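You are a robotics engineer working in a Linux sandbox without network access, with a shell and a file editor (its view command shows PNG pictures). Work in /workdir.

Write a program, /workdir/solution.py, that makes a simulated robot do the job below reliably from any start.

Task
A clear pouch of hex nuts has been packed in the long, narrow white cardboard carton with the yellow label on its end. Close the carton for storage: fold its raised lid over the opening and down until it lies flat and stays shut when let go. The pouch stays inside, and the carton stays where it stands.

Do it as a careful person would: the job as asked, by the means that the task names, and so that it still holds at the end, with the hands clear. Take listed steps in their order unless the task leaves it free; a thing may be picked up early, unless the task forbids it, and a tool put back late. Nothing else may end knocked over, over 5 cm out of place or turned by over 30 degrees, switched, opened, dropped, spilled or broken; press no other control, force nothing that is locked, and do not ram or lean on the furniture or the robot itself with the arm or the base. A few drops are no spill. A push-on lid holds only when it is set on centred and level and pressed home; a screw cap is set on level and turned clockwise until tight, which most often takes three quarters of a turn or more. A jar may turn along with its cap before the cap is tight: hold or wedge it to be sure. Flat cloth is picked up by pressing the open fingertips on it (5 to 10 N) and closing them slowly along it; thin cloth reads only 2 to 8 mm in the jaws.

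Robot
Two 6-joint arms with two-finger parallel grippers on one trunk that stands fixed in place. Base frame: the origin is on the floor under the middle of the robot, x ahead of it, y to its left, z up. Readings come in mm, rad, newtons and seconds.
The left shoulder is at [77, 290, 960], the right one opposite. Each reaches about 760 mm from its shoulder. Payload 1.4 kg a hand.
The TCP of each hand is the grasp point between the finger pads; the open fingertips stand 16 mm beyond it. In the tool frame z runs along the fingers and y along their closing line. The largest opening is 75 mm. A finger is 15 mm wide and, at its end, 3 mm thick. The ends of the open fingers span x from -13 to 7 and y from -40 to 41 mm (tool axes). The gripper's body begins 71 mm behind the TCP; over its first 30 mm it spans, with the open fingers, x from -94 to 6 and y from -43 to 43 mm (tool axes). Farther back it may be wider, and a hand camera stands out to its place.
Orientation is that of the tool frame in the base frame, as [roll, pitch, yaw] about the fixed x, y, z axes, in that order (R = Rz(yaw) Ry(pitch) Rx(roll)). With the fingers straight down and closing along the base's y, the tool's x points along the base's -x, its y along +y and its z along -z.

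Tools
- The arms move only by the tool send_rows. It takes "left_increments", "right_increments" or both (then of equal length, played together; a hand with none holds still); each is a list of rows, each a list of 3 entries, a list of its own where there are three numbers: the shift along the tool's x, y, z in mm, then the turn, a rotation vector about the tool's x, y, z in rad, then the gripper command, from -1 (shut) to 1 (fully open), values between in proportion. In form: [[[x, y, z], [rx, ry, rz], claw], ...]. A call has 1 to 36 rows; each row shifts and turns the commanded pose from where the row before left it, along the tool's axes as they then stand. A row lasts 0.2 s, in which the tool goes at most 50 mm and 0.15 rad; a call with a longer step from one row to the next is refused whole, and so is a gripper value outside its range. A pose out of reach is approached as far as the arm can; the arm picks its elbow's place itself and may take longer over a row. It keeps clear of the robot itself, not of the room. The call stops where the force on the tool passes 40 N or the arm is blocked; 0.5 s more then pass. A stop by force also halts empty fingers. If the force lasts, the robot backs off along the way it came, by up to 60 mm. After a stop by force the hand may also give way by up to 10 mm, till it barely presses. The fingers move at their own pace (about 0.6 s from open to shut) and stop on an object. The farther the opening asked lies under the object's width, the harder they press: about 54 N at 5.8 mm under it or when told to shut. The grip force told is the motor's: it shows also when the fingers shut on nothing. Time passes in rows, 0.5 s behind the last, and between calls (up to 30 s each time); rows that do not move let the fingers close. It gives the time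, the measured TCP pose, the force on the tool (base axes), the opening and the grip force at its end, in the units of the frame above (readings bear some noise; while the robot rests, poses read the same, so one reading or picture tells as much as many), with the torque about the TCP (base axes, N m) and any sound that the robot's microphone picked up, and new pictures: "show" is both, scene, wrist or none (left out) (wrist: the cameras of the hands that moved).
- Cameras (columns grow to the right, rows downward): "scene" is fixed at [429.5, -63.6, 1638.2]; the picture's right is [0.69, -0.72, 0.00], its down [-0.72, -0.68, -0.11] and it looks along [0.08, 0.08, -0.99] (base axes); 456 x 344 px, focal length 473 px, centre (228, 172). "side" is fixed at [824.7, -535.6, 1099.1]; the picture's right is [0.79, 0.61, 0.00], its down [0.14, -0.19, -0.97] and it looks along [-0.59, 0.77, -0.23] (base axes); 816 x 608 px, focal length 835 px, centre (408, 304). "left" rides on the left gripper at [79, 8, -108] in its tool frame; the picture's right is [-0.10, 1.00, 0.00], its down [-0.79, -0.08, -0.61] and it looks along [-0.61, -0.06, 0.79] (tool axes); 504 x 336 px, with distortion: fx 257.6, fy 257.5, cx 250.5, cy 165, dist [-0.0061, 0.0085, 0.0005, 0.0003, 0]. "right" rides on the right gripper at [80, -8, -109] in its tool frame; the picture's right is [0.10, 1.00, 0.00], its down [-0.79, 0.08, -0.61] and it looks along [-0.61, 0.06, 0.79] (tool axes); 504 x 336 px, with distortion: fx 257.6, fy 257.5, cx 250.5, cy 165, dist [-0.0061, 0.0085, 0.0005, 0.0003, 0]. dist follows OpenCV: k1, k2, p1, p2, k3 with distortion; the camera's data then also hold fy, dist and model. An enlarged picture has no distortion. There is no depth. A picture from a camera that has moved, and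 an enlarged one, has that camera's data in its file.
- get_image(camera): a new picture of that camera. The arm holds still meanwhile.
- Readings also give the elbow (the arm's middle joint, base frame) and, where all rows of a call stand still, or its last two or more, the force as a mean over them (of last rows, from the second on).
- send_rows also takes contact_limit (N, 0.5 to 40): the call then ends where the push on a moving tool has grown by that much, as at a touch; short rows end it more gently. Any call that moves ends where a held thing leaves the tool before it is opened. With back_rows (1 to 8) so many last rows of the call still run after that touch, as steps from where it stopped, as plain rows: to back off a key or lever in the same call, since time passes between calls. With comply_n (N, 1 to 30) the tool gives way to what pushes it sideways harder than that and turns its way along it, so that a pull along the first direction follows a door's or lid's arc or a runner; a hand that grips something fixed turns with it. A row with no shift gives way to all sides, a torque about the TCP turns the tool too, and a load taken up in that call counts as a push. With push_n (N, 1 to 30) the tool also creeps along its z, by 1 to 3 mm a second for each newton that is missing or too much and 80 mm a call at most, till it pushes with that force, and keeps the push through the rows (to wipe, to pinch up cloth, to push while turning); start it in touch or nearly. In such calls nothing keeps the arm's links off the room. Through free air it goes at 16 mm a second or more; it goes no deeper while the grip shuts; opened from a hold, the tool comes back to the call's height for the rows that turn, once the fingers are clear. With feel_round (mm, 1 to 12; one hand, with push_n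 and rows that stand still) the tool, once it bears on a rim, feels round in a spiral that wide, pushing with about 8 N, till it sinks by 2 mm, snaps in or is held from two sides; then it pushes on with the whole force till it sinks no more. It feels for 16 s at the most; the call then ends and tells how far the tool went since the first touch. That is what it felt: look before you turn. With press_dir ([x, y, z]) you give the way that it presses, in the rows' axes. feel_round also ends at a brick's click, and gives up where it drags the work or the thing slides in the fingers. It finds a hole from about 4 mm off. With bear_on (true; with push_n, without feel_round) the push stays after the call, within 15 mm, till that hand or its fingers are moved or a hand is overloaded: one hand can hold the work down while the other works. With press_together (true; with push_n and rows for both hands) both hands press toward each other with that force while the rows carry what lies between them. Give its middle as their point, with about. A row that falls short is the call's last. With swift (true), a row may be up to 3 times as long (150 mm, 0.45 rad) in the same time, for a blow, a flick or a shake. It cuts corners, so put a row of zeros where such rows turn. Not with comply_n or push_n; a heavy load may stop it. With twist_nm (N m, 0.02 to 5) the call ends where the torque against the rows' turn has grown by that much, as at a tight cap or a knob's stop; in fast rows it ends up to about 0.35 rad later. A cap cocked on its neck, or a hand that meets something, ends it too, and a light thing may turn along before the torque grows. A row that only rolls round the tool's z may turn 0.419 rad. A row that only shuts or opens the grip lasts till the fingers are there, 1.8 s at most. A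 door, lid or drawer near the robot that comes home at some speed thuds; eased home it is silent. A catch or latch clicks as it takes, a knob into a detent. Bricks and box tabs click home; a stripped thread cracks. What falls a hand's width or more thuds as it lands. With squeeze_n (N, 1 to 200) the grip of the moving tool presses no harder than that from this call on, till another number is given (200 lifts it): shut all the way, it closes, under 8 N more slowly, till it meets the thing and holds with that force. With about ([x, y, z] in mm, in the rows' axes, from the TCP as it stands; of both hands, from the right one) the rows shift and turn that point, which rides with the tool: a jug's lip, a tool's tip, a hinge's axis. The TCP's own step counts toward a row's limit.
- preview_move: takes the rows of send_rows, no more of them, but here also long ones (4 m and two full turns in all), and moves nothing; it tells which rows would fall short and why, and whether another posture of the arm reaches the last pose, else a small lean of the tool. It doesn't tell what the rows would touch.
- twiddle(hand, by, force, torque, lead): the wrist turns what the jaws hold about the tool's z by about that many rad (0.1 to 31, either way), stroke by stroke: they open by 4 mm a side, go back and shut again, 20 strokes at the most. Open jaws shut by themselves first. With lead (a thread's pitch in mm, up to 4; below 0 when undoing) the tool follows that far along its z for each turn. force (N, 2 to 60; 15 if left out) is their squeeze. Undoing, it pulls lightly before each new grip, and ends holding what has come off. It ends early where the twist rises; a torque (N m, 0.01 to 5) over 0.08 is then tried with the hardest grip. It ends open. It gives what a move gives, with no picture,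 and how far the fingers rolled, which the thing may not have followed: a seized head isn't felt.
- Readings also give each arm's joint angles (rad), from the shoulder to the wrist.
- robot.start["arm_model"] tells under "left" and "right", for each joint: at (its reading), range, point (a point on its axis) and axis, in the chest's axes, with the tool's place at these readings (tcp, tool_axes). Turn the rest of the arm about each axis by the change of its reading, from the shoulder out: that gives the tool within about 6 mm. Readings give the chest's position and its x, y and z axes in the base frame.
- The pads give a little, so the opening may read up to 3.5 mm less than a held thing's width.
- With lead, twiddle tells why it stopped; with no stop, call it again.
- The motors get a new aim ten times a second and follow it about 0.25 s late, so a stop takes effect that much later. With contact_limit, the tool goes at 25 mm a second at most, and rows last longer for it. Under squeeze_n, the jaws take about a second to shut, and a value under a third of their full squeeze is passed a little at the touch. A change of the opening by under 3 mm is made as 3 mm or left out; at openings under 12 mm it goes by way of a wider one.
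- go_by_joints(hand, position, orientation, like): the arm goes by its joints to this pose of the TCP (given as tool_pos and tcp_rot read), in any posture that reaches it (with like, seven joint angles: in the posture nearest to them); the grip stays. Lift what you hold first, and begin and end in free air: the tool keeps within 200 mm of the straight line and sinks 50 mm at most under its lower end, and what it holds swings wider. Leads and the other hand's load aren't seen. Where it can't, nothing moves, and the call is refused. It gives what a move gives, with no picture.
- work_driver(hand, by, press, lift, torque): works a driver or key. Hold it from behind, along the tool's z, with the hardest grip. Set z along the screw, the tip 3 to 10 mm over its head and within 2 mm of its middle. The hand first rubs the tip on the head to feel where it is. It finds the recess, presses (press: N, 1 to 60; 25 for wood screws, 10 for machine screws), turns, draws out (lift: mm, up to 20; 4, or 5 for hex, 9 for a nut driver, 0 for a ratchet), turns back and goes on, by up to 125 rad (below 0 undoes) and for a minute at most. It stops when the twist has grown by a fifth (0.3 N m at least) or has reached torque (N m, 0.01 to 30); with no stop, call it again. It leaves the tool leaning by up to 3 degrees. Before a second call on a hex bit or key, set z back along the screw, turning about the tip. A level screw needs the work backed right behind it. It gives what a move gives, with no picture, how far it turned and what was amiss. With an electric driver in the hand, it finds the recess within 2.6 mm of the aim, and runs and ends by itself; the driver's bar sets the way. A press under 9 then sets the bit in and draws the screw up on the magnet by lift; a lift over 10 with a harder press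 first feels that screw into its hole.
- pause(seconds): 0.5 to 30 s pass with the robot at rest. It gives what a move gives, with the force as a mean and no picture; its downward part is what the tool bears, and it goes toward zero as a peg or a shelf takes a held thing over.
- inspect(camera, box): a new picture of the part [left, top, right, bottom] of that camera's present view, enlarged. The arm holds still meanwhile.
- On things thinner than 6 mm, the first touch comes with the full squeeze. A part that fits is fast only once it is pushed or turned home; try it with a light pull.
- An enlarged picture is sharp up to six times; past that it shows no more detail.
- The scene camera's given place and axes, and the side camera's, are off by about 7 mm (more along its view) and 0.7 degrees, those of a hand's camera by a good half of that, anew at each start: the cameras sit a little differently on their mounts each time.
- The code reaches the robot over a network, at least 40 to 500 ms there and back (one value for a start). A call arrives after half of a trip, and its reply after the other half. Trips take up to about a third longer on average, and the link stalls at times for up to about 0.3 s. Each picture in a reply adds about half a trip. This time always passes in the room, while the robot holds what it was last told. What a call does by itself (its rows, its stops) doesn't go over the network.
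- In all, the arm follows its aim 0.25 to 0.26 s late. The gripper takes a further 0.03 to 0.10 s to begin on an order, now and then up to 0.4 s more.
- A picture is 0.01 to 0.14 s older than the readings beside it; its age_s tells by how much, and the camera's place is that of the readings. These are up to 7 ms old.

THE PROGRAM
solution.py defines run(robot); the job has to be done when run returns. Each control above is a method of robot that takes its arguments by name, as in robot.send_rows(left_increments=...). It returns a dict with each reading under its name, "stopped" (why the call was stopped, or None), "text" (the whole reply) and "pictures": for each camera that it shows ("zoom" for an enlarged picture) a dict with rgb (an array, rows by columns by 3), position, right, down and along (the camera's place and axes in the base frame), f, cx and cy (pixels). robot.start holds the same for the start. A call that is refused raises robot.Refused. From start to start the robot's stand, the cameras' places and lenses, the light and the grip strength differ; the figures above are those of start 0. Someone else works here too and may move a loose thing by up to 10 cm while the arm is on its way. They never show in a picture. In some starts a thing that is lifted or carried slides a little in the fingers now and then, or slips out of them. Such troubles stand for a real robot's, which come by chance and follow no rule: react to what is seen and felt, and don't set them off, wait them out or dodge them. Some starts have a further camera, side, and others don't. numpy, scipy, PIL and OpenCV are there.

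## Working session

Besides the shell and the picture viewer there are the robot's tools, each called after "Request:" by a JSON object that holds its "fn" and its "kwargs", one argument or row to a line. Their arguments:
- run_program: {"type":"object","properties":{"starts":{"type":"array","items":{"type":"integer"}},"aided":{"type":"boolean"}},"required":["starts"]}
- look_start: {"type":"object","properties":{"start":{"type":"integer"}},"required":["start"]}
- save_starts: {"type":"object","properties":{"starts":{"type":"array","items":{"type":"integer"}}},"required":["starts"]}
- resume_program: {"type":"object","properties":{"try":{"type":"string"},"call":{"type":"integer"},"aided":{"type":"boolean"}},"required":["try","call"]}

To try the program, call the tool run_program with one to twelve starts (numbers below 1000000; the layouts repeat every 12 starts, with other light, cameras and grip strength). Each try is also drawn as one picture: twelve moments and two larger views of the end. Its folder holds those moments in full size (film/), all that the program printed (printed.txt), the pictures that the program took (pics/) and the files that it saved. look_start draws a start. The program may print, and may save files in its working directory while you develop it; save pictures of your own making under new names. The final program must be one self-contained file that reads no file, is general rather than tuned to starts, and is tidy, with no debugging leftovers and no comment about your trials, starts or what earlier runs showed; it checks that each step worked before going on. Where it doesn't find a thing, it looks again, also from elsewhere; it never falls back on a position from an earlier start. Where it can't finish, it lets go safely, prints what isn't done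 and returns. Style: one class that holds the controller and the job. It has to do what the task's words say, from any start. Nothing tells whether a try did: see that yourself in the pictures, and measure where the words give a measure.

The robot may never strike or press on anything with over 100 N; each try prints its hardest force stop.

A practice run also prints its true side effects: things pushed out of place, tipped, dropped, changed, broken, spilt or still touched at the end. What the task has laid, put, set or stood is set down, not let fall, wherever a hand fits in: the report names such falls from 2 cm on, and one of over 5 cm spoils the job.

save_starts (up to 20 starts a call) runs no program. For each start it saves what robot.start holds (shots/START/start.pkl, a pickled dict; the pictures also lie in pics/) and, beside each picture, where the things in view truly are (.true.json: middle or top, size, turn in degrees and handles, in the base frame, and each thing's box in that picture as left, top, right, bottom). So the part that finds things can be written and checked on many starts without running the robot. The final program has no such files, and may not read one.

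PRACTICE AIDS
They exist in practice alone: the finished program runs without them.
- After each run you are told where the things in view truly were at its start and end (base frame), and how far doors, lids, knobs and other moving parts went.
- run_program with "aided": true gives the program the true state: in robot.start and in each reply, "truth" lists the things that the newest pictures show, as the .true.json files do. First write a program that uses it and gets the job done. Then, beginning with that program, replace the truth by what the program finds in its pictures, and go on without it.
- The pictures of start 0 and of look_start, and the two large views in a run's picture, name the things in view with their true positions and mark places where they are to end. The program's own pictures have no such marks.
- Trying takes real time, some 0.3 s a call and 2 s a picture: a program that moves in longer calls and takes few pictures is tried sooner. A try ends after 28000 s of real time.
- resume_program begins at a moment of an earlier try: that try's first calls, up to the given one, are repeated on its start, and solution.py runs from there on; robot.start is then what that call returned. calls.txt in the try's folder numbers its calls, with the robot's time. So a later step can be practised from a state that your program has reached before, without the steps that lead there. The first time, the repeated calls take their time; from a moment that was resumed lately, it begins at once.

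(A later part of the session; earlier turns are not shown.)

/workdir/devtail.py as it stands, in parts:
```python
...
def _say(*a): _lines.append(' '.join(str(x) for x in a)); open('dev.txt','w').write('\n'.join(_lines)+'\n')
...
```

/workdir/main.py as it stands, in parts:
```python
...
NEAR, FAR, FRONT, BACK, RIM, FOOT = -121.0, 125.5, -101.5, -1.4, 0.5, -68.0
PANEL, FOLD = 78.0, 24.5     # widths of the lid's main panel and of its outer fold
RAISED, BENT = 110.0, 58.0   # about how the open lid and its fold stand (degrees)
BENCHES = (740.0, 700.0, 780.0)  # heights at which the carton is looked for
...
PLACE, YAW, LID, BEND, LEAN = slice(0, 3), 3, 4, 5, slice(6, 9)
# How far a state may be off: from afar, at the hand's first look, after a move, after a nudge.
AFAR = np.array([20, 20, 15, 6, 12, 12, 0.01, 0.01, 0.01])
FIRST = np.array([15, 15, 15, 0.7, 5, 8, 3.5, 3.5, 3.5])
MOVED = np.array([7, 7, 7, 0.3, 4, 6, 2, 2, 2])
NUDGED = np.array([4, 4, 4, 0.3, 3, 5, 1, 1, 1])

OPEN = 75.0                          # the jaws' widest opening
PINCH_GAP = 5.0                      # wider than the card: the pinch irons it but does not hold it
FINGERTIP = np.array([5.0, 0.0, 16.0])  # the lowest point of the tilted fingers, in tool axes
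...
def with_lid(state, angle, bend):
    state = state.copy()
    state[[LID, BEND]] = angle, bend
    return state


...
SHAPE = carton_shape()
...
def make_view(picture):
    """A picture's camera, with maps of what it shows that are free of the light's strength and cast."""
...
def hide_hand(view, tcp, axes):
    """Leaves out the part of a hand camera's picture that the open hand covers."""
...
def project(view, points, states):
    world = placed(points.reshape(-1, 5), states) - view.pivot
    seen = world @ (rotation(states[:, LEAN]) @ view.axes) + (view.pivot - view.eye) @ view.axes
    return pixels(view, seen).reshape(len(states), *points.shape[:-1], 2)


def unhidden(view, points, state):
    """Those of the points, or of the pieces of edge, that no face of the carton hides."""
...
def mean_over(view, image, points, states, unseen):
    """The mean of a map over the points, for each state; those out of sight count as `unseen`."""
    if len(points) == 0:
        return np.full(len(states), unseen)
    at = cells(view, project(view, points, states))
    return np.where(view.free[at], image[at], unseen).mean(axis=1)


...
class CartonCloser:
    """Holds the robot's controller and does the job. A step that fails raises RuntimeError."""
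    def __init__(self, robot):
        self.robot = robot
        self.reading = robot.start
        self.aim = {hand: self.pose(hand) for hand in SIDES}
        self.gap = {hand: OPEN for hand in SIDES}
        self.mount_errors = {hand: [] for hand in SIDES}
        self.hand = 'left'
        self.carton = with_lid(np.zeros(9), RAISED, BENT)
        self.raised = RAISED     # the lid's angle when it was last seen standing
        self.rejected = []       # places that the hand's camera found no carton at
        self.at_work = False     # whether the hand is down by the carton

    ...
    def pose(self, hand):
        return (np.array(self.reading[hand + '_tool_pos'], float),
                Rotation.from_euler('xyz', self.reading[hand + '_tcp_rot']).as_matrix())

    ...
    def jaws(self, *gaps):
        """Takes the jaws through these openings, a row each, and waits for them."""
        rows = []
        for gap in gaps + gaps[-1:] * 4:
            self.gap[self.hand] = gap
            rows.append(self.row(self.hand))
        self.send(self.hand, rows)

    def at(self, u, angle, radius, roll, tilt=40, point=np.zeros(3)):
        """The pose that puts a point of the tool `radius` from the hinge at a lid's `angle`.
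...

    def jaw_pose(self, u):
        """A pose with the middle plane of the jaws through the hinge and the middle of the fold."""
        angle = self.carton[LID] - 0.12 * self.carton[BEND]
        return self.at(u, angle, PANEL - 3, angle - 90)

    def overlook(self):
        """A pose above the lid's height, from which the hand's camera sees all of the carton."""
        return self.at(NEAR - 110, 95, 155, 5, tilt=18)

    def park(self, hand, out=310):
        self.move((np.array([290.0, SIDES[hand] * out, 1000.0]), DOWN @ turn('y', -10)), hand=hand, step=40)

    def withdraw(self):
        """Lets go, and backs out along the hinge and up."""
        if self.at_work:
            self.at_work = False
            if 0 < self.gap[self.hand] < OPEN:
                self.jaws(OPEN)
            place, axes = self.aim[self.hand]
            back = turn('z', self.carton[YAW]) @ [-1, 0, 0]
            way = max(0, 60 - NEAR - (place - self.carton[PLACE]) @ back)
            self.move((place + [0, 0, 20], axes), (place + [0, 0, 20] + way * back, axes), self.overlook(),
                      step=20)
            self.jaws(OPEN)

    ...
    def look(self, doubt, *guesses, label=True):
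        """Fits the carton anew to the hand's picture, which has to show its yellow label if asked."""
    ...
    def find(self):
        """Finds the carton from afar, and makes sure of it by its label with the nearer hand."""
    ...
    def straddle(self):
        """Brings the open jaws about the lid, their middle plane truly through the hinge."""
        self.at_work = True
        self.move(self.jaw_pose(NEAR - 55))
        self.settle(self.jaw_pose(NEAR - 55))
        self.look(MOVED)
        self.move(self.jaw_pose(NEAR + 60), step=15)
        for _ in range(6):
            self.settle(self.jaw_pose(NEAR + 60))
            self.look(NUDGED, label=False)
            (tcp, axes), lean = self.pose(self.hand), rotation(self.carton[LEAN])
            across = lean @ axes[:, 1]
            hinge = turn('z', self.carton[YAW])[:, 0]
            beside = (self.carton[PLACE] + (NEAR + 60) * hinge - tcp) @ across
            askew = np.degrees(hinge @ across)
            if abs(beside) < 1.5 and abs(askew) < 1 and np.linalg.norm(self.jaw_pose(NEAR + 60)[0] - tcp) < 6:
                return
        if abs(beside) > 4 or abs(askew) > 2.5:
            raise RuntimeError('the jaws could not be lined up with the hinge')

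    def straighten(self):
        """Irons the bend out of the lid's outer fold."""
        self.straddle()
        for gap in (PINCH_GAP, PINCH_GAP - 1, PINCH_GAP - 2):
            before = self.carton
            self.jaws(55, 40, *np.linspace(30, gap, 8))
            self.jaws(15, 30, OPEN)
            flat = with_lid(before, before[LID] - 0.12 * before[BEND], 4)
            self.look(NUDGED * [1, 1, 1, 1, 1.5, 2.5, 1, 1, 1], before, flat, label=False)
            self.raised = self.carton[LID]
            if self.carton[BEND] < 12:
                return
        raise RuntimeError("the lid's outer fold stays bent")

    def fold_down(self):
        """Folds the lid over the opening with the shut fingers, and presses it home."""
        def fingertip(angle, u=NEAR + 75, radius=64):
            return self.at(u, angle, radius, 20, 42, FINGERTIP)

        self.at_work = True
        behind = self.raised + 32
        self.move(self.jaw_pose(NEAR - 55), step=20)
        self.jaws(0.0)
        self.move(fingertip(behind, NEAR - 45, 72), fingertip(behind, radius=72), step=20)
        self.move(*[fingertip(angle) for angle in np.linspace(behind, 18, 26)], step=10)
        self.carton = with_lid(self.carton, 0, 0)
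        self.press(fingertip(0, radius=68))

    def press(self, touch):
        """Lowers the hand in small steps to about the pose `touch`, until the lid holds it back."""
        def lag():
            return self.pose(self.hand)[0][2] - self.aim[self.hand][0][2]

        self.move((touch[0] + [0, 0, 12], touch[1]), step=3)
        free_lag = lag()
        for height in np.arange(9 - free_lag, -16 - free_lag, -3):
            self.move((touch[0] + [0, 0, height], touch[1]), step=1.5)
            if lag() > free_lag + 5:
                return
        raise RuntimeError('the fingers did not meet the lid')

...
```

```bash
cd /workdir; cat devtail.py; ls runs runs/008_start0; for s in 0 1 5; do echo == $s; cat runs/008_start$s/dev.txt; cat runs/008_start$s/printed.txt; done
```

```text
# ---- development logging
import pickle as _pk, time as _tm
np.set_printoptions(precision=1,suppress=True,linewidth=200)
_LOG=[]; _mv=make_view
def make_view(p):
    v=_mv(p); v.pic=p; return v
def _truth(r):
    t=r.get('truth')
    if not t: return None
    T={x['name']:x for x in t}
    if 'carton lid' not in T: return None
    l=T['carton lid']; a=l['axis']; b=T.get('outer fold of the carton lid',{}).get('now',np.nan)+58
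    return np.array([*l['pivot'],np.degrees(np.arctan2(-a[1],-a[0])),l['now'],b])
_lines=[]
def _say(*a): _lines.append(' '.join(str(x) for x in a)); open('dev.txt','w').write('\n'.join(_lines)+'\n')
_fn,_se=fit_near,search
_C=[None]
def fit_near(view,guess,doubt):
    f=_fn(view,guess,doubt); c=_C[0]
    _LOG.append(dict(kind='near',pic=view.pic,eye=view.eye,tool=c.pose(c.hand),guess=guess,doubt=doubt,state=f.state,found=f.found,merit=f.merit,truth=_truth(c.reading),clock=c.reading['clock']))
    _pk.dump(_LOG,open('log.pkl','wb'))
    _say('t%.0f fit'%c.reading['clock'],f.state,'found %.2f merit %.2f'%(f.found,f.merit),'yel %.2f cov %.2f'%(mean_over(view,view.yellow,SHAPE.label,f.state[None],.5)[0],mean_over(view,view.blank,SHAPE.opening,f.state[None],.7)[0]),'mount',np.array(c.mount_errors[c.hand][-1:]),'true',_truth(c.reading))
    return f
def search(view,*a):
    f=_se(view,*a)
    _LOG.append(dict(kind='search',pic=view.pic,state=f and f.state,found=f and f.found,merit=f and f.merit))
    _say('search',f and (f.state[:6],round(float(f.found),2),round(float(f.merit),2))); return f
class _Dev(CartonCloser):
    def settle(s,g):
        t=s.reading['clock']; super().settle(g); p,R=s.pose(s.hand)
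        _say('  settle %.1fs'%(s.reading['clock']-t),p-g[0],rotation_vector(R@g[1].T))
    def send(s,hand,rows,**o):
        super().send(hand,rows,**o)
        for l in s.reading['text'].split('\n'):
            if l.startswith('heard'): _say('  t%.0f'%s.reading['clock'],l)
    def jaws(s,*g):
        super().jaws(*g)
        if 0<g[-1]<OPEN: _say('  gap',s.reading[s.hand+'_finger_gap'],s.reading[s.hand+'_finger_force'])
    def press(s,touch):
        try: super().press(touch)
        finally: _say('  press: hand-touch',s.pose(s.hand)[0]-touch[0],'aim-touch',s.aim[s.hand][0]-touch[0],s.reading[s.hand+'_force'])
def run(robot):
    _C[0]=_Dev(robot); _C[0].run()
runs:
002_start14
003_start14
004_start14
005_start14
006_start0
006_start1
006_start5
007_start2
008_start0
008_start1
008_start5

runs/008_start0:
calls.txt
dev.txt
film
film.png
log.pkl
pics
printed.txt
solution.py
== 0
search (array([604.7, -20.7, 802. ,  -0.7, 113.7,  67.2]), 0.79, 0.97)
t16 fit [588.2 -41.7 808.9  -0.4 114.9  69.    1.6   2.7  -4.8] found 0.86 merit 1.08 yel 0.95 cov 0.39 mount [-3.6] true [590.  -19.  808.   -0.  110.   58.7]
  settle 0.0s [ 1.8 -0.7 -1.3] [ 0.2  0.5 -0.3]
t21 fit [590.6 -36.1 816.7  -0.4 111.7  68.9   5.2   2.2  -4.4] found 0.81 merit 1.03 yel 0.99 cov 0.34 mount [-0.4] true [590.  -19.  808.   -0.  110.   58.7]
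  settle 2.1s [ 0.2 -0.3  1.4] [-0.1 -0.2  0.1]
t28 fit [594.8 -29.2 817.5  -0.4 110.7  67.    5.3   2.2  -4.8] found 0.93 merit 0.88 yel 0.50 cov 0.43 mount [-0.5] true [590.  -19.  808.   -0.  110.   58.7]
  settle 3.9s [-0.3  0.2 -1. ] [-0.   0.3 -0.4]
t33 fit [595.4 -28.3 817.1  -0.4 110.3  68.3   5.5   2.1  -4.8] found 0.90 merit 0.88 yel 0.50 cov 0.40 mount [-0.9] true [590.  -19.  808.   -0.  110.   58.7]
  gap 5.4 0.0
t42 fit [595.7 -30.4 817.7  -0.4 108.2  76.9   5.5   2.   -5.1] found 0.82 merit 0.78 yel 0.50 cov 0.39 mount [-0.8] true [590.  -20.  808.    0.6 105.8   5.4]
t42 fit [593.8 -30.6 814.7  -0.3 106.8  17.5   6.    2.6  -5.6] found 0.79 merit 0.78 yel 0.50 cov 0.41 mount [-0.8] true [590.  -20.  808.    0.6 105.8   5.4]
  gap 4.1 0.2
t53 fit [594.2 -29.2 817.7  -0.4 106.9  77.2   5.8   2.1  -4.9] found 0.87 merit 0.80 yel 0.50 cov 0.43 mount [-1.] true [590.  -20.  808.    0.6 105.8   5.4]
t53 fit [594.7 -29.3 815.7  -0.4 106.2  14.6   6.2   2.3  -5.1] found 0.78 merit 0.76 yel 0.50 cov 0.45 mount [-1.] true [590.  -20.  808.    0.6 105.8   5.4]
  gap 2.7 2.9
t65 fit [591.3 -27.6 819.   -0.4 105.5  61.4   5.5   2.3  -4.7] found 0.86 merit 0.78 yel 0.50 cov 0.47 mount [-0.6] true [590.  -19.  808.    0.6 103.3   3.7]
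t65 fit [593.9 -28.  816.1  -0.4 100.2  -6.5   6.2   2.3  -5.2] found 0.77 merit 0.77 yel 0.50 cov 0.49 mount [-0.6] true [590.  -19.  808.    0.6 103.3   3.7]
search (array([604.8, -21.8, 802.7,  -0.3, 110. ,  64.7]), 0.73, 0.95)
t89 fit [589.4 -40.4 802.6   0.  108.8  66.8   2.3   3.3  -5.1] found 0.83 merit 0.99 yel 0.93 cov 0.40 mount [-4.1] true [590.  -19.  808.    0.6 103.3   3.7]
  settle 2.0s [-0.8  0.3 -1.4] [ 0. -0. -0.]
t96 fit [592.9 -40.3 814.6   0.  108.7  67.5   4.6   2.7  -4.9] found 0.84 merit 0.96 yel 0.99 cov 0.39 mount [-0.5] true [590.  -19.  808.    0.6 103.3   3.7]
  settle 3.1s [0.5 0.2 0.9] [0.1 0.2 0.2]
t104 fit [590.1 -31.3 820.3  -0.  104.6  63.8   4.3   2.4  -4.8] found 0.81 merit 0.78 yel 0.50 cov 0.47 mount [-0.9] true [590.  -19.  808.    0.6 103.3   3.7]
  settle 5.0s [0.3 0.  1. ] [-0.  -0.2 -0.3]
t110 fit [589.6 -33.  819.6  -0.  102.8  64.4   4.5   2.5  -4.5] found 0.85 merit 0.80 yel 0.50 cov 0.45 mount [-0.8] true [590.  -19.  808.    0.6 103.3   3.7]
  settle 3.0s [0.1 0.8 0.1] [-0.6 -0.2  0.1]
t115 fit [587.4 -33.5 820.5  -0.   99.3  62.1   4.1   2.7  -4.5] found 0.88 merit 0.79 yel 0.50 cov 0.46 mount [-0.8] true [590.  -19.  808.    0.6 103.3   3.7]
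  gap 5.4 0.0
t124 fit [586.5 -35.1 819.7  -0.  100.3  56.9   4.    3.2  -4.8] found 0.86 merit 0.80 yel 0.50 cov 0.41 mount [-0.5] true [590.  -19.  808.    0.6  95.    4.4]
t124 fit [586.9 -34.8 817.2   0.   95.9  11.3   4.8   3.2  -5.3] found 0.76 merit 0.77 yel 0.50 cov 0.45 mount [-0.5] true [590.  -19.  808.    0.6  95.    4.4]
  gap 3.1 0.5
t135 fit [588.6 -35.8 819.3  -0.  100.9  48.1   3.8   3.   -4.7] found 0.84 merit 0.80 yel 0.50 cov 0.42 mount [-0.6] true [590.  -19.  808.    0.6  94.7   4.1]
t135 fit [586.9 -35.2 817.6   0.   97.8   3.7   4.6   3.2  -5.3] found 0.77 merit 0.78 yel 0.50 cov 0.44 mount [-0.6] true [590.  -19.  808.    0.6  94.7   4.1]
  gap 2.7 2.4
t148 fit [588.5 -35.  819.   -0.  100.4  46.7   3.8   3.2  -4.7] found 0.90 merit 0.82 yel 0.50 cov 0.45 mount [-0.8] true [590.  -19.  808.    0.6  95.2   3. ]
t148 fit [588.6 -34.2 819.5  -0.   99.4  20.1   4.1   2.8  -4.8] found 0.85 merit 0.81 yel 0.50 cov 0.46 mount [-0.8] true [590.  -19.  808.    0.6  95.2   3. ]
search (array([604.9, -21.6, 803. ,  -0.4,  98.9,  44.9]), 0.77, 0.97)
t171 fit [593.3 -24.8 798.8  -0.3 104.9  50.1   5.5   3.4  -2.2] found 0.79 merit 1.01 yel 0.93 cov 0.36 mount [-4.2] true [590.  -19.  808.    0.6  95.2   3. ]
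  settle 4.0s [ 0.7 -0.4 -1.1] [ 0.  -0.3 -0.3]
t180 fit [593.  -35.2 813.7  -0.2  96.9  51.4   6.    2.6  -4.8] found 0.71 merit 0.93 yel 0.98 cov 0.38 mount [-1.] true [590.  -19.  808.    0.6  95.2   3. ]
  settle 2.0s [ 0.9 -0.5  0. ] [-0.1  0.  -0.1]
t187 fit [591.7 -29.4 817.   -0.3  92.8  51.3   5.9   3.   -4.4] found 0.85 merit 0.81 yel 0.50 cov 0.46 mount [-0.5] true [590.  -19.  808.    0.6  95.2   3. ]
  settle 5.4s [ 0.7  0.2 -0.2] [ 0.1 -0.1  0. ]
t194 fit [592.2 -30.8 814.2  -0.3  90.6  52.4   6.9   3.4  -4.3] found 0.90 merit 0.79 yel 0.50 cov 0.47 mount [-0.6] true [590.  -19.  808.    0.6  95.2   3. ]
  settle 3.7s [ 0.4 -0.4 -0.4] [ 0.  0. -0.]
t199 fit [591.1 -31.9 815.7  -0.2  88.7  51.9   6.2   3.3  -4.6] found 0.92 merit 0.85 yel 0.50 cov 0.45 mount [-0.9] true [590.  -19.  808.    0.6  95.2   3. ]
  gap 5.8 0.0
t208 fit [590.8 -30.2 815.6  -0.3  87.3  48.1   5.2   3.5  -4.5] found 0.92 merit 0.79 yel 0.50 cov 0.47 mount [-0.9] true [590.  -19.  808.    0.6  84.9   3.7]
t208 fit [591.2 -30.3 813.4  -0.2  84.4  10.4   5.7   3.7  -4.9] found 0.86 merit 0.80 yel 0.50 cov 0.48 mount [-0.9] true [590.  -19.  808.    0.6  84.9   3.7]
  t225 heard: thud
  t227 heard: thud
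  press: hand-touch [ 2.3 -0.9 13.1] aim-touch [0.  0.  3.8] [-4.9, 4.3, 1.7]
t238 fit [586.7 -34.7 808.4  -0.2  -0.6   0.6   4.4   2.7  -5.9] found 0.82 merit 1.17 yel 0.95 cov 0.77 mount [-4.2] true [588.  -19.  808.    0.6   0.1  -0.5]
Setback: the lid's outer fold stays bent
Setback: the lid's outer fold stays bent
The carton is shut.
== 1
search (array([630.4,  82.7, 823.5,   0.1, 112. ,  67.1]), 0.84, 1.05)
t16 fit [632.7  70.9 816.1   0.1 112.1  66.8   0.3   3.5   2.9] found 0.89 merit 1.13 yel 0.97 cov 0.42 mount [0.8] true [640.   81.  808.   -0.  110.   58.7]
  settle 5.4s [-0.1  0.4 -0.7] [0.1 0.1 0.1]
t26 fit [631.5  78.8 819.2   0.1 111.   65.6  -0.7   4.3   2.1] found 0.82 merit 1.13 yel 0.99 cov 0.31 mount [1.4] true [640.   81.  808.   -0.  110.   58.7]
  settle 1.1s [-0.1  0.4  0.5] [-0.1 -0.1  0.2]
t33 fit [631.3  81.5 819.7   0.1 110.3  67.   -0.8   4.5   1.9] found 0.92 merit 0.87 yel 0.50 cov 0.38 mount [1.4] true [640.   81.  808.   -0.  110.   58.7]
  settle 3.1s [ 0.8 -0.1 -0.2] [-0.1  0.  -0.1]
t37 fit [632.7  80.8 820.7   0.1 110.3  67.9  -0.8   4.    2.1] found 0.89 merit 0.88 yel 0.50 cov 0.36 mount [1.4] true [640.   81.  808.   -0.  110.   58.7]
  gap 5.9 0.1
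t47 fit [630.6  80.5 821.2   0.1 107.9  59.4  -0.7   4.3   1.9] found 0.84 merit 0.80 yel 0.50 cov 0.36 mount [1.6] true [640.   80.  808.    0.6 106.   11.4]
t47 fit [632.   80.5 818.7   0.1 104.8  11.8   0.    4.3   1.5] found 0.82 merit 0.80 yel 0.50 cov 0.36 mount [1.6] true [640.   80.  808.    0.6 106.   11.4]
  press: hand-touch [ 0.2  1.6 11.3] aim-touch [0.  0.  3.2] [-0.2, 1.0, 2.8]
t79 fit [632.   75.  817.6   0.2   2.8   2.5   1.7   3.2   1.8] found 0.85 merit 1.09 yel 0.97 cov 0.79 mount [-1.2] true [640.   80.  808.    0.6   3.   11.6]
The carton is shut.
== 5
search (array([592.7,  26.4, 792. ,  -0.2, 108.9,  25.2]), 0.78, 0.86)
t14 fit [589.4  29.6 806.4  -0.3 112.8  22.5  -1.9   3.    2.2] found 0.88 merit 1.10 yel 0.97 cov 0.31 mount [2.] true [590.   32.  808.   -0.  110.   58.7]
  settle 1.8s [-1.   0.  -0.6] [ 0.   0.1 -0. ]
t20 fit [590.2  28.9 808.1  -0.3 110.3  23.   -2.9   3.   -0.3] found 0.75 merit 1.05 yel 0.99 cov 0.27 mount [-3.5] true [590.   32.  808.   -0.  110.   58.7]
  settle 0.8s [-0.1 -1.  -1. ] [ 0.   0.  -0.1]
t26 fit [587.9  29.  808.6  -0.3 111.   25.1  -2.9   3.4  -0.3] found 0.81 merit 0.80 yel 0.50 cov 0.41 mount [-3.4] true [590.   32.  808.   -0.  110.   58.7]
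  gap 5.5 0.1
t35 fit [586.3  28.1 811.   -0.2 111.8  17.3  -2.7   2.9  -0.2] found 0.91 merit 0.83 yel 0.50 cov 0.42 mount [-3.4] true [591.   29.  808.    0.6 110.6   5.3]
t35 fit [585.9  28.3 810.9  -0.2 111.5  16.3  -2.6   2.9  -0.3] found 0.93 merit 0.83 yel 0.50 cov 0.42 mount [-3.4] true [591.   29.  808.    0.6 110.6   5.3]
  gap 3.7 0.1
t46 fit [585.2  28.  811.4  -0.2 112.2  15.7  -2.7   2.9  -0.3] found 0.90 merit 0.81 yel 0.50 cov 0.43 mount [-3.1] true [591.   29.  808.    0.6 110.5   5.3]
t46 fit [584.6  28.  811.2  -0.2 111.9  15.   -2.6   3.   -0.4] found 0.90 merit 0.81 yel 0.50 cov 0.43 mount [-3.1] true [591.   29.  808.    0.6 110.5   5.3]
  gap 3.3 1.4
t62 fit [584.   26.8 811.2  -0.2 112.2  18.8  -2.8   3.   -0.3] found 0.90 merit 0.82 yel 0.50 cov 0.42 mount [-3.4] true [591.   29.  808.    0.6 110.2   4.8]
t62 fit [583.7  27.1 811.1  -0.2 112.   18.   -2.7   3.   -0.3] found 0.89 merit 0.81 yel 0.50 cov 0.42 mount [-3.4] true [591.   29.  808.    0.6 110.2   4.8]
search (array([597.4,  32. , 812.3,   0.5, 119.2,  34.2]), 0.8, 0.95)
t83 fit [591.2  29.9 808.5   0.3 119.3  34.   -0.7   2.5   3.7] found 0.83 merit 0.98 yel 0.92 cov 0.43 mount [-3.9] true [591.   29.  808.    0.6 110.2   4.8]
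  settle 0.9s [-1.2  0.1 -1.2] [ 0.2  0.1 -0.2]
t89 fit [589.3  28.5 810.    0.4 113.8  34.1  -2.6   2.8   0.5] found 0.77 merit 1.01 yel 0.98 cov 0.33 mount [-3.4] true [591.   29.  808.    0.6 110.2   4.8]
  settle 0.9s [-0.1  0.2  0.3] [-0.1 -0.   0.1]
t95 fit [588.3  27.8 810.1   0.5 113.   34.6  -2.9   3.    0.3] found 0.89 merit 0.82 yel 0.50 cov 0.44 mount [-3.6] true [591.   29.  808.    0.6 110.2   4.8]
  gap 5.9 0.2
t104 fit [586.5  26.8 810.9   0.5 114.1  27.5  -3.1   3.   -0. ] found 0.87 merit 0.80 yel 0.50 cov 0.46 mount [-3.5] true [591.   29.  808.    0.6 110.2   4.8]
t104 fit [587.1  27.4 811.    0.5 111.1   5.9  -2.8   2.7  -0.2] found 0.81 merit 0.80 yel 0.50 cov 0.46 mount [-3.5] true [591.   29.  808.    0.6 110.2   4.8]
  t127 heard: thud
  press: hand-touch [ 1.4 -0.7  2.8] aim-touch [ 0.   0.  -5.7] [-0.9, 1.0, 2.6]
t136 fit [588.9  23.2 810.7   0.5   0.4  -0.4  -2.5   2.9   1.9] found 0.89 merit 1.11 yel 0.96 cov 0.77 mount [-4.4] true [591.   29.  808.    0.6   0.1  -0.5]
Setback: the lid's outer fold stays bent
The carton is shut.
```

```bash
cd /workdir; cat > dbg2.py <<'EOF'
import pickle, numpy as np, cv2, importlib, sys
import main as M
from PIL import Image
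np.set_printoptions(precision=1,suppress=True,linewidth=200)
def getview(e):
    v=M.make_view(e['pic']); v.pic=e['pic']
    if e['kind']=='near':
        v.eye=np.array(e['eye']); v.pivot=e['tool'][0]; M.hide_hand(v,*e['tool'])
    return v
def rgb(v):
    p=v.pic; im=p['rgb']
    if p.get('dist') is not None:
        K=np.eye(3); K[[0,1],[0,1]],K[:2,2]=v.focal,v.centre
        im=cv2.undistort(im,K,np.array(p['dist'],float))
    return im
def draw(v,states,z=2,txt='',box=None):
    im=cv2.resize(rgb(v),None,fx=z,fy=z,interpolation=cv2.INTER_CUBIC)
    for st,c in zip(states,[(255,0,0),(0,255,0),(0,0,255)]):
        ends=M.project(v,M.unhidden(v,M.SHAPE.edges,st),st[None])[0]
        for a,b in (ends+0.5)*z-0.5:
            if np.abs(np.r_[a,b]).max()<1e4: cv2.line(im,tuple((a*16).astype(int)),tuple((b*16).astype(int)),c,1,cv2.LINE_AA,4)
    if box: im=im[box[1]*z:box[3]*z,box[0]*z:box[2]*z].copy()
    cv2.putText(im,txt,(5,15),0,0.5,(255,255,0),1)
    return im
def sheet(ims,cols,out):
    h=max(i.shape[0] for i in ims); w=max(i.shape[1] for i in ims)
    rows=(len(ims)+cols-1)//cols
    S=np.zeros((rows*h,cols*w,3),np.uint8)
    for k,i in enumerate(ims): S[k//cols*h:k//cols*h+i.shape[0],k%cols*w:k%cols*w+i.shape[1]]=i
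    Image.fromarray(S).save(out)
def load(d): return pickle.load(open(f'runs/{d}/log.pkl','rb'))
EOF
python3 - <<'EOF'
from dbg2 import *
L=load('008_start0'); 
for i,e in enumerate(L[:9]): print(i,e['kind'],e.get('clock'),e['state'])
ims=[]
for i in (4,5):
    v=getview(L[i]); ims+= [draw(v,[],2),draw(v,[L[i]['state']]+([L[i+1]['state']] if i==5 else []),2)]
sheet(ims,2,'tmp/a.png')
EOF
```

```text
0 search None [604.7 -20.7 802.   -0.7 113.7  67.2   0.    0.    0. ]
1 near 16.0 [588.2 -41.7 808.9  -0.4 114.9  69.    1.6   2.7  -4.8]
2 near 20.6 [590.6 -36.1 816.7  -0.4 111.7  68.9   5.2   2.2  -4.4]
3 near 28.1 [594.8 -29.2 817.5  -0.4 110.7  67.    5.3   2.2  -4.8]
4 near 33.0 [595.4 -28.3 817.1  -0.4 110.3  68.3   5.5   2.1  -4.8]
5 near 42.5 [595.7 -30.4 817.7  -0.4 108.2  76.9   5.5   2.   -5.1]
6 near 42.5 [593.8 -30.6 814.7  -0.3 106.8  17.5   6.    2.6  -5.6]
7 near 53.0 [594.2 -29.2 817.7  -0.4 106.9  77.2   5.8   2.1  -4.9]
8 near 53.0 [594.7 -29.3 815.7  -0.4 106.2  14.6   6.2   2.3  -5.1]
```

View /workdir/tmp/a.png

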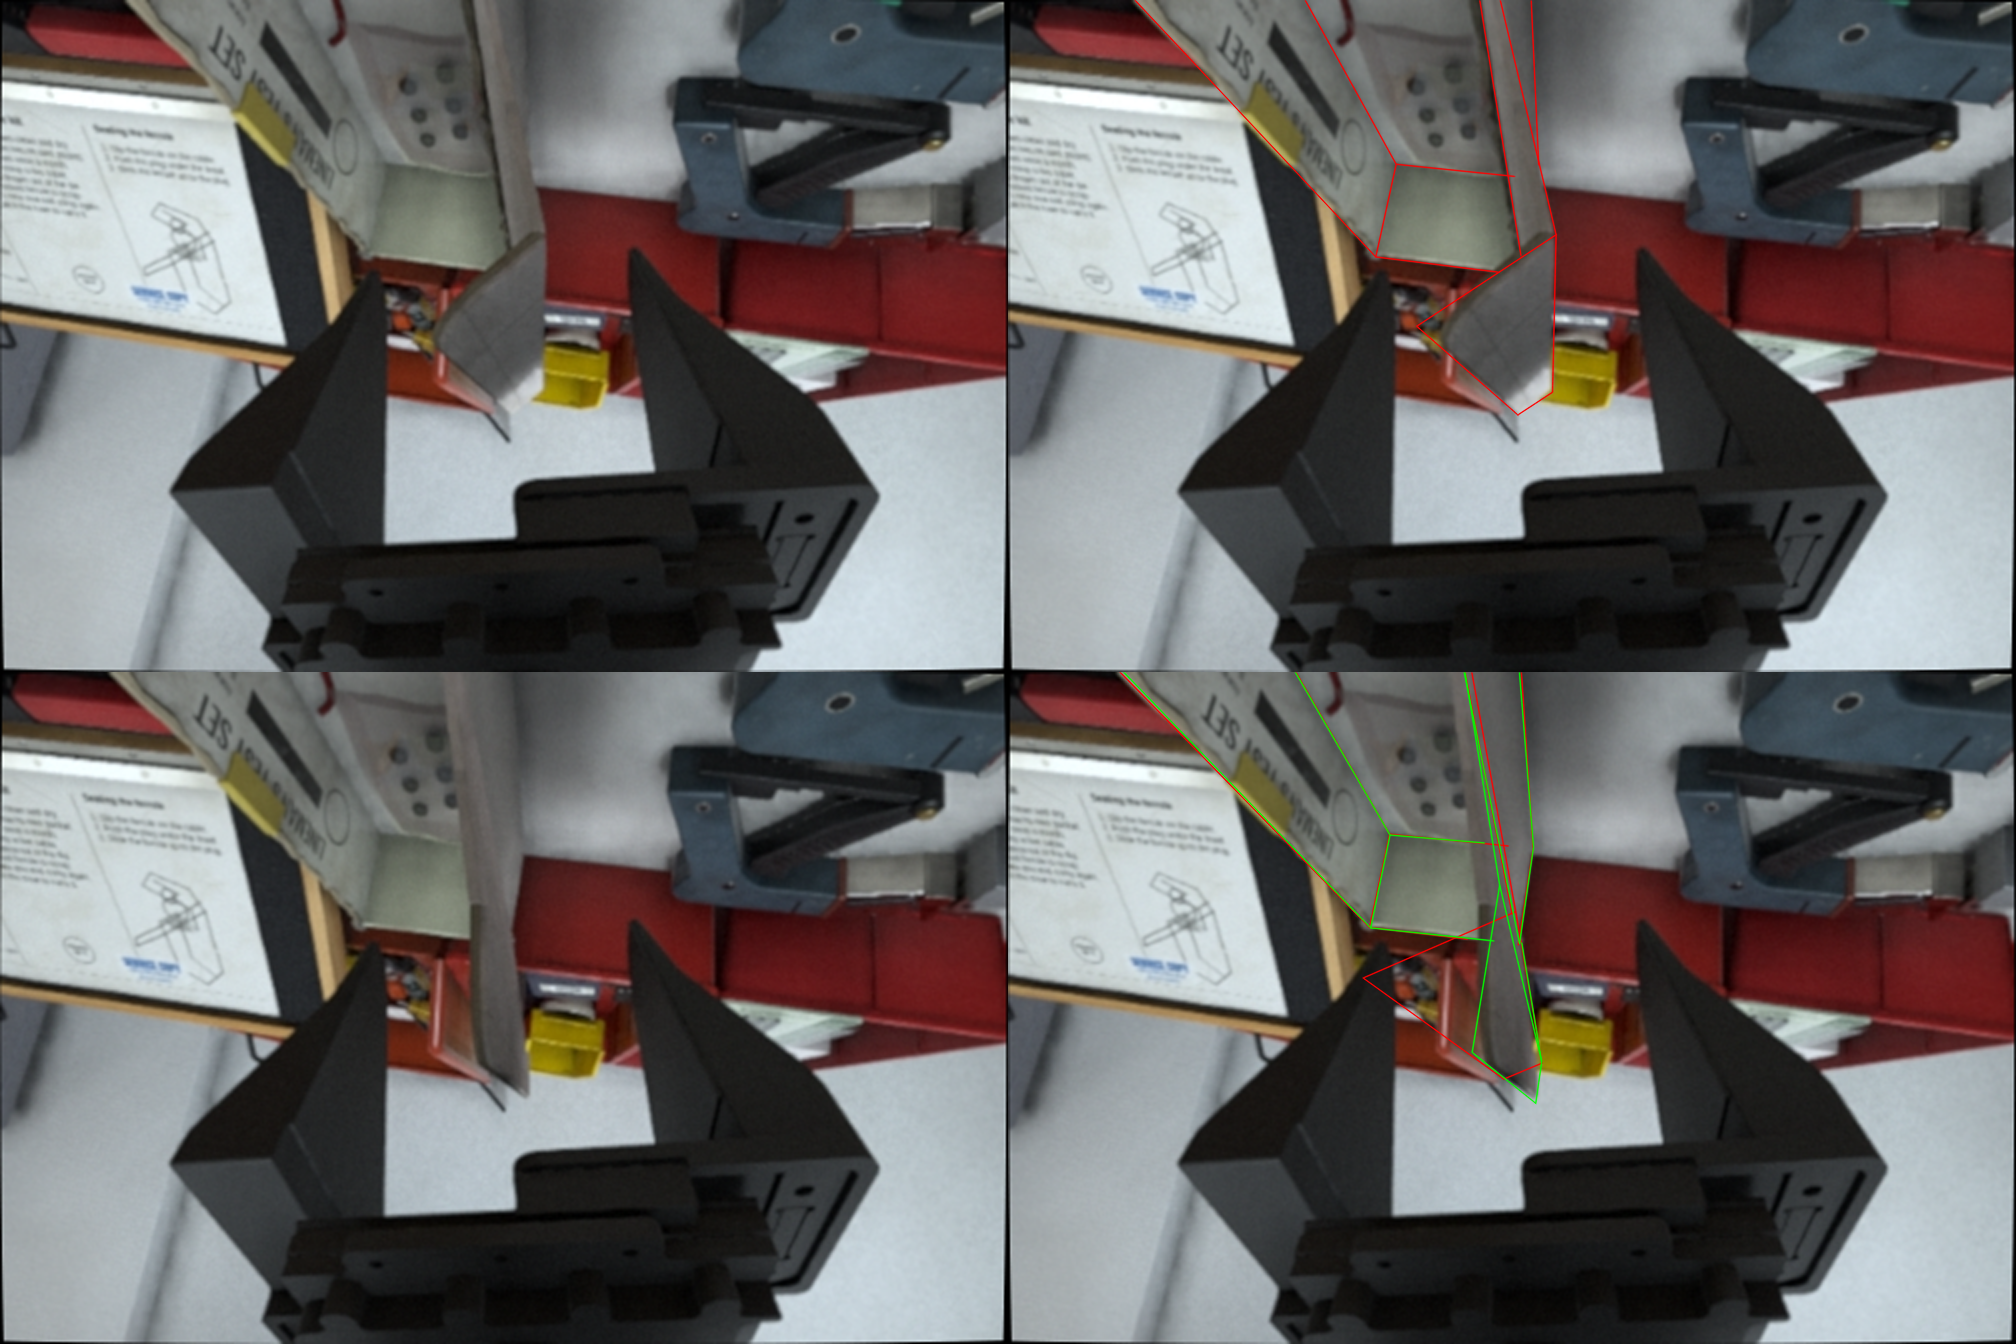

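```bash
cd /workdir; grep -n "" runs/008_start1/calls.txt | tail -22 | cut -c1-200
cat > solution.py <<'EOF'
import numpy as np
from scipy.spatial.transform import Rotation as Ro
def run(robot):
    r=robot.start
    R=Ro.from_euler('xyz',r['left_tcp_rot']).as_matrix()
    print(r['left_tool_pos'],r['left_force'])
    d=(R.T@[0,0,-1]).tolist()
    z=[[0,0,0],[0,0,0],-1]
    r=robot.send_rows(left_increments=[[(R.T@[0,0,5]).tolist(),[0,0,0],-1]]*4)
    print(r['left_tool_pos'],r['left_force'])
    for i in range(3):
        r=robot.send_rows(left_increments=[z]*15,push_n=3,press_dir=d,show='both')
        print(r['clock'],r['left_tool_pos'],r['left_force'],r['stopped'],[(t['name'][:6],t.get('now')) for t in r['truth'] if 'lid' in t['name'] and 'carton' in t['name']])
        if i==0: print([l for l in r['text'].split('\n') if not l.startswith(('left_','right_','chest','truth'))])
    for i in range(3):
        r=robot.send_rows(left_increments=[[(R.T@[0,0,5]).tolist(),[0,0,0],-1]]*2)
        print(r['left_tool_pos'],r['left_force'])
EOF
```

```text
13:13 25.1 s send_rows
14:14 26.2 s send_rows
15:15 30.7 s send_rows
16:16 31.8 s send_rows
17:17 32.9 s send_rows
18:18 36.0 s send_rows
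19:19 37.0 s send_rows
20:20 43.0 s send_rows
21:21 46.0 s send_rows
22:22 47.2 s send_rows
23:23 52.6 s send_rows
24:24 54.9 s send_rows
25:25 57.6 s send_rows
26:26 63.7 s send_rows
27:27 65.4 s send_rows
28:28 67.1 s send_rows
29:29 68.6 s send_rows
30:30 73.0 s send_rows
31:31 75.2 s send_rows
32:32 77.6 s pause
33:33 78.7 s send_rows
34:34 82.9 s send_rows
```

Request:
{"fn": "resume_program", "kwargs": {
  "try": "008_start1",
  "call": 29,
  "aided": true
}}

```text
start 1: the program ran to its end; ended at 87 s after 7 calls; force stops 0; side effects: phone carton lid is still touched; picture: runs/009_start1/film.png
truly, at the start (base frame, mm): carton lid middle [641.0, 95.0, 844.0], turned to 110.0 degrees (shut 0.0, open 240.0); red marked die middle [541.0, -137.0, 757.0], turned -90.0 degrees; orange marked die middle [541.0, -173.0, 757.0], turned -90.0 degrees; yellow marked die middle [540.0, -248.0, 757.0], turned -90.0 degrees; green tie wire middle [555.0, 171.0, 758.0]; gun lever middle [554.0, 223.0, 753.0], turned to -0.0 degrees (shut 0.0, open 20.0); locator die middle [532.0, -287.0, 757.0], turned -90.0 degrees; crimp tool handle middle [589.0, -118.0, 759.0], turned to -0.0 degrees (shut 0.0, open 13.0); crimp tool case middle [577.0, -206.0, 755.0], turned -90.0 degrees; outer fold of the carton lid middle [639.0, 101.0, 891.0], turned to 0.7 degrees (shut -58.0, open 150.0); wire hook middle [579.0, 263.0, 751.0], turned -56.0 degrees; termination gun middle [572.0, 227.0, 753.0], turned -90.0 degrees; crimp gauge middle [616.0, -140.0, 753.0], turned -84.0 degrees; red jumper wire middle [581.0, 11.0, 745.0]; spare screw packet middle [567.0, -322.0, 757.0], turned -90.0 degrees; crimp tool middle [622.0, -205.0, 759.0],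 turned -90.0 degrees
truly, at the end (base frame, mm): carton lid middle [641.0, 41.0, 808.0], turned to 0.1 degrees (shut 0.0, open 240.0); outer fold of the carton lid middle [640.0, -10.0, 809.0], turned to -58.5 degrees (shut -58.0, open 150.0); phone carton middle [643.0, 27.0, 775.0], turned -89.0 degrees; red jumper wire middle [582.0, 10.0, 745.0]; bag of nuts middle [693.0, 28.0, 750.0], turned -89.0 degrees; crimp tool handle middle [589.0, -118.0, 759.0], turned to -0.0 degrees (shut 0.0, open 13.0); green tie wire middle [555.0, 171.0, 758.0]; crimp gauge middle [616.0, -140.0, 753.0], turned -84.0 degrees; red marked die middle [541.0, -137.0, 757.0], turned -90.0 degrees; termination gun middle [572.0, 227.0, 753.0], turned -90.0 degrees; orange marked die middle [541.0, -173.0, 757.0], turned -90.0 degrees; gun lever middle [554.0, 223.0, 753.0], turned to -0.0 degrees (shut 0.0, open 20.0); crimp tool case middle [577.0, -206.0, 755.0], turned -90.0 degrees; gun lever middle [693.0, 234.0, 753.0], turned to -0.0 degrees (shut 0.0, open 20.0); medium fluted flat-tip screwdriver middle [878.0, 5.0, 782.0], turned -9.0 degrees; wire hook middle [579.0, 263.0, 751.0], turned -56.0 degrees
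truly, parts that move: carton lid turns from 0 (shut) to 240 (open) degrees: 110 at the start, 0.1 to 110 on the way, 0.1 at the end; gun lever turns from 0 (shut) to 20 (open) degrees: -0 at the start, -0 to -0 on the way, -0 at the end; crimp tool handle turns from 0 (shut) to 13 (open) degrees: -0 at the start, -0 to -0 on the way, -0 at the end; outer fold of the carton lid turns from -58 (shut) to 150 (open) degrees: 0.7 at the start, -58.5 to 0.7 on the way, -58.5 at the end; clamp screw turns from 0 (shut) to 360 (open) degrees: -0 at the start, -0 to -0 on the way, -0 at the end; crimp ram slides from 0 (shut) to 4 (open) mm: -0 at the start, -0 to -0 on the way, -0 at the end; gun lever turns from 0 (shut) to 20 (open) degrees: -0 at the start, -0 to -0 on the way, -0 at the end; gun lever turns from 0 (shut) to 20 (open) degrees: -0 at the start, -0 to -0 on the way, -0 at the end
[579.6, 19.1, 844.1] [-1.5, 0.6, 1.7]
[575.8, 21.4, 843.0] [-2.1, 0.2, -2.7]
74.1 [588.2, 14.8, 834.6] [0.0, 0.2, 3.4] None [('carton', 0.1), ('outer ', -58.5)]
['clock: 74.1', "left joints allow a turn about the tool's z of: [2.618, -1.396]", 'heard: thud, thud']
78.3 [595.3, 9.8, 833.5] [-5.3, 3.1, 5.4] None [('carton', 0.1), ('outer ', -58.5)]
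82.5 [599.8, 8.2, 833.2] [-2.9, 2.8, 6.3] None [('carton', 0.1), ('outer ', -58.5)]
[600.0, 7.9, 834.2] [0.2, 0.7, 3.0]
[595.5, 10.2, 835.0] [2.2, -1.2, 0.8]
[590.8, 13.1, 835.3] [2.6, -0.8, 0.9]
```

```bash
cd /workdir; python3 - <<'EOF'
s=open('main.py').read()
i=s.index("    def straighten(self):")
s=s[:i]+'''    def straighten(self):
        """Irons the bend out of the lid's outer fold: the jaws have to close flat on the card."""
        self.straddle()
        self.jaws(55, 40, *np.linspace(30, PINCH_GAP, 9))
        gap, force = (self.reading[f'{self.hand}_finger_{name}'] for name in ('gap', 'force'))
        self.jaws(8, 15, 30, OPEN)
        if gap > CARD + 2 or force < 1:
            raise RuntimeError('the jaws did not close flat on the lid')
        self.bend = IRONED
        self.look(NUDGED, with_lid(self.carton, self.pinch_angle(), IRONED), label=False)

    def fold_over(self):
        """Sweeps the lid over the opening with the shut fingers."""
        behind = self.carton[LID] + 32
        self.at_work = True
        self.move(self.jaw_pose(NEAR - 55), step=20)
        self.jaws(0.0)
        self.move(self.fingertip(behind, 72, NEAR - 45), self.fingertip(behind, 72), step=20)
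        self.move(*[self.fingertip(angle, 64) for angle in np.linspace(behind, 20, 26)], step=10)
        self.withdraw()
        self.look(MOVED, with_lid(self.carton, 1, 0), self.carton)
        if self.carton[LID] > 45:
            raise RuntimeError('the lid still stands')

    def press(self, firmness):
        """Lowers the shut fingers onto the lid until it holds them back by `firmness` mm."""
        def lag():
            return self.pose(self.hand)[0][2] - self.aim[self.hand][0][2]

        place, axes = self.fingertip(0, 68)
        self.at_work = True
        self.jaws(0.0)
        self.move((place + [0, 0, 70], axes), step=20)
        self.move((place + [0, 0, 15], axes), step=6)
        free_lag = lag()
        for height in range(10, -50, -4):
            self.move((place + [0, 0, height], axes), step=2)
            if lag() > free_lag + firmness:
                self.withdraw()
                return
        raise RuntimeError('the fingers did not meet the lid')

    def lies_shut(self):
        """Whether the lid, with the hand off it, lies level with the rim and hides the inside."""
        self.robot.pause(seconds=1.5)
        view = self.look(MOVED, with_lid(self.carton, 0, 0))
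        covered = mean_over(view, view.blank, SHAPE.opening, self.carton[None], 0.7)[0]
        return covered > 0.65 and abs(self.carton[LID]) < 1.5

    def close(self):
        self.find()
        if self.carton[LID] > 45:
            if self.bend != IRONED:
                self.straighten()
            self.fold_over()
        for firmness in (9, 14, 20):
            self.press(firmness)
            if self.lies_shut():
                return
        raise RuntimeError('the lid does not lie flat')

    def run(self):
        for _ in range(4):
            try:
                self.close()
                print('The carton is shut.')
                break
            except (RuntimeError, LookupError, self.robot.Refused) as trouble:
                print('Setback:', trouble)
                self.withdraw()
        else:
            print('Not done: the carton could not be closed.')
        self.park(self.hand)


def run(robot):
    CartonCloser(robot).run()
'''
s=s.replace("RAISED, BENT = 110.0, 58.0   # about how the open lid and its fold stand (degrees)",
"RAISED = 110.0               # about how the open lid stands (degrees)\nBENT, IRONED = 65.0, 8.0     # the fold's bend, as its outline shows it, before and after ironing\nCARD = 3.0                   # the card's thickness")
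s=s.replace("AFAR = np.array([20, 20, 15, 6, 12, 12,","AFAR = np.array([20, 20, 15, 6, 12, 3,")
s=s.replace("FIRST = np.array([15, 15, 15, 0.7, 5, 8,","FIRST = np.array([15, 15, 15, 0.7, 5, 3,")
s=s.replace("MOVED = np.array([7, 7, 7, 0.3, 4, 6,","MOVED = np.array([7, 7, 7, 0.3, 4, 3,")
s=s.replace("NUDGED = np.array([4, 4, 4, 0.3, 3, 5,","NUDGED = np.array([4, 4, 4, 0.3, 3, 3,")
s=s.replace("PINCH_GAP = 5.0                      # wider than the card: the pinch irons it but does not hold it","PINCH_GAP = CARD - 1                 # the opening that is asked for a light pinch")
s=s.replace('''        self.raised = RAISED     # the lid's angle when it was last seen standing
        self.rejected = []       # places that the hand's camera found no carton at
''','''        self.bend = BENT
''')
s=s.replace('''    def jaw_pose(self, u):
        """A pose with the middle plane of the jaws through the hinge and the middle of the fold."""
        angle = self.carton[LID] - 0.12 * self.carton[BEND]
        return self.at(u, angle, PANEL - 3, angle - 90)
''','''    def pinch_angle(self):
        """The angle about the hinge at which the middle of the fold lies."""
        return self.carton[LID] - 0.1 * self.carton[BEND]

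    def jaw_pose(self, u):
        """A pose with the jaws across the crease and their middle plane through the hinge."""
        return self.at(u, self.pinch_angle(), PANEL - 8, self.pinch_angle() - 90)

    def fingertip(self, angle, radius, u=NEAR + 75):
        return self.at(u, angle, radius, 20, 42, FINGERTIP)
''')
s=s.replace("NEAR + 60","NEAR + 50")
s=s.replace("self.move((place + [0, 0, 20], axes), (place + [0, 0, 20] + way * back, axes), self.overlook(),\n                      step=20)",
"raised = np.r_[place[:2], max(place[2], self.carton[2] + 65)]\n            self.move((raised, axes), (raised + way * back, axes), self.overlook(), step=15)")
open('main.py','w').write(s)
d=open('devtail.py').read()
i=d.index("    def press(s,touch):"); j=d.index("def run(robot):")
d=d[:i]+'''    def press(s,f):
        s._pl=s.fingertip(0,68)[0]; s._lg=[]
        try: super().press(f)
        finally: _say('  press (aim,hand,fz)',' '.join('%.0f/%.0f/%.1f'%x for x in s._lg)); s._pl=None
    _pl=None
    def move(s,*a,**k):
        super().move(*a,**k)
        if s._pl is not None: s._lg.append((s.aim[s.hand][0][2]-s._pl[2],s.pose(s.hand)[0][2]-s._pl[2],s.reading[s.hand+'_force'][2]))
'''+d[j:]
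open('devtail.py','w').write(d)
EOF
cat main.py devtail.py > solution.py; python3 -c "import solution"
```

```text
(no output)
```

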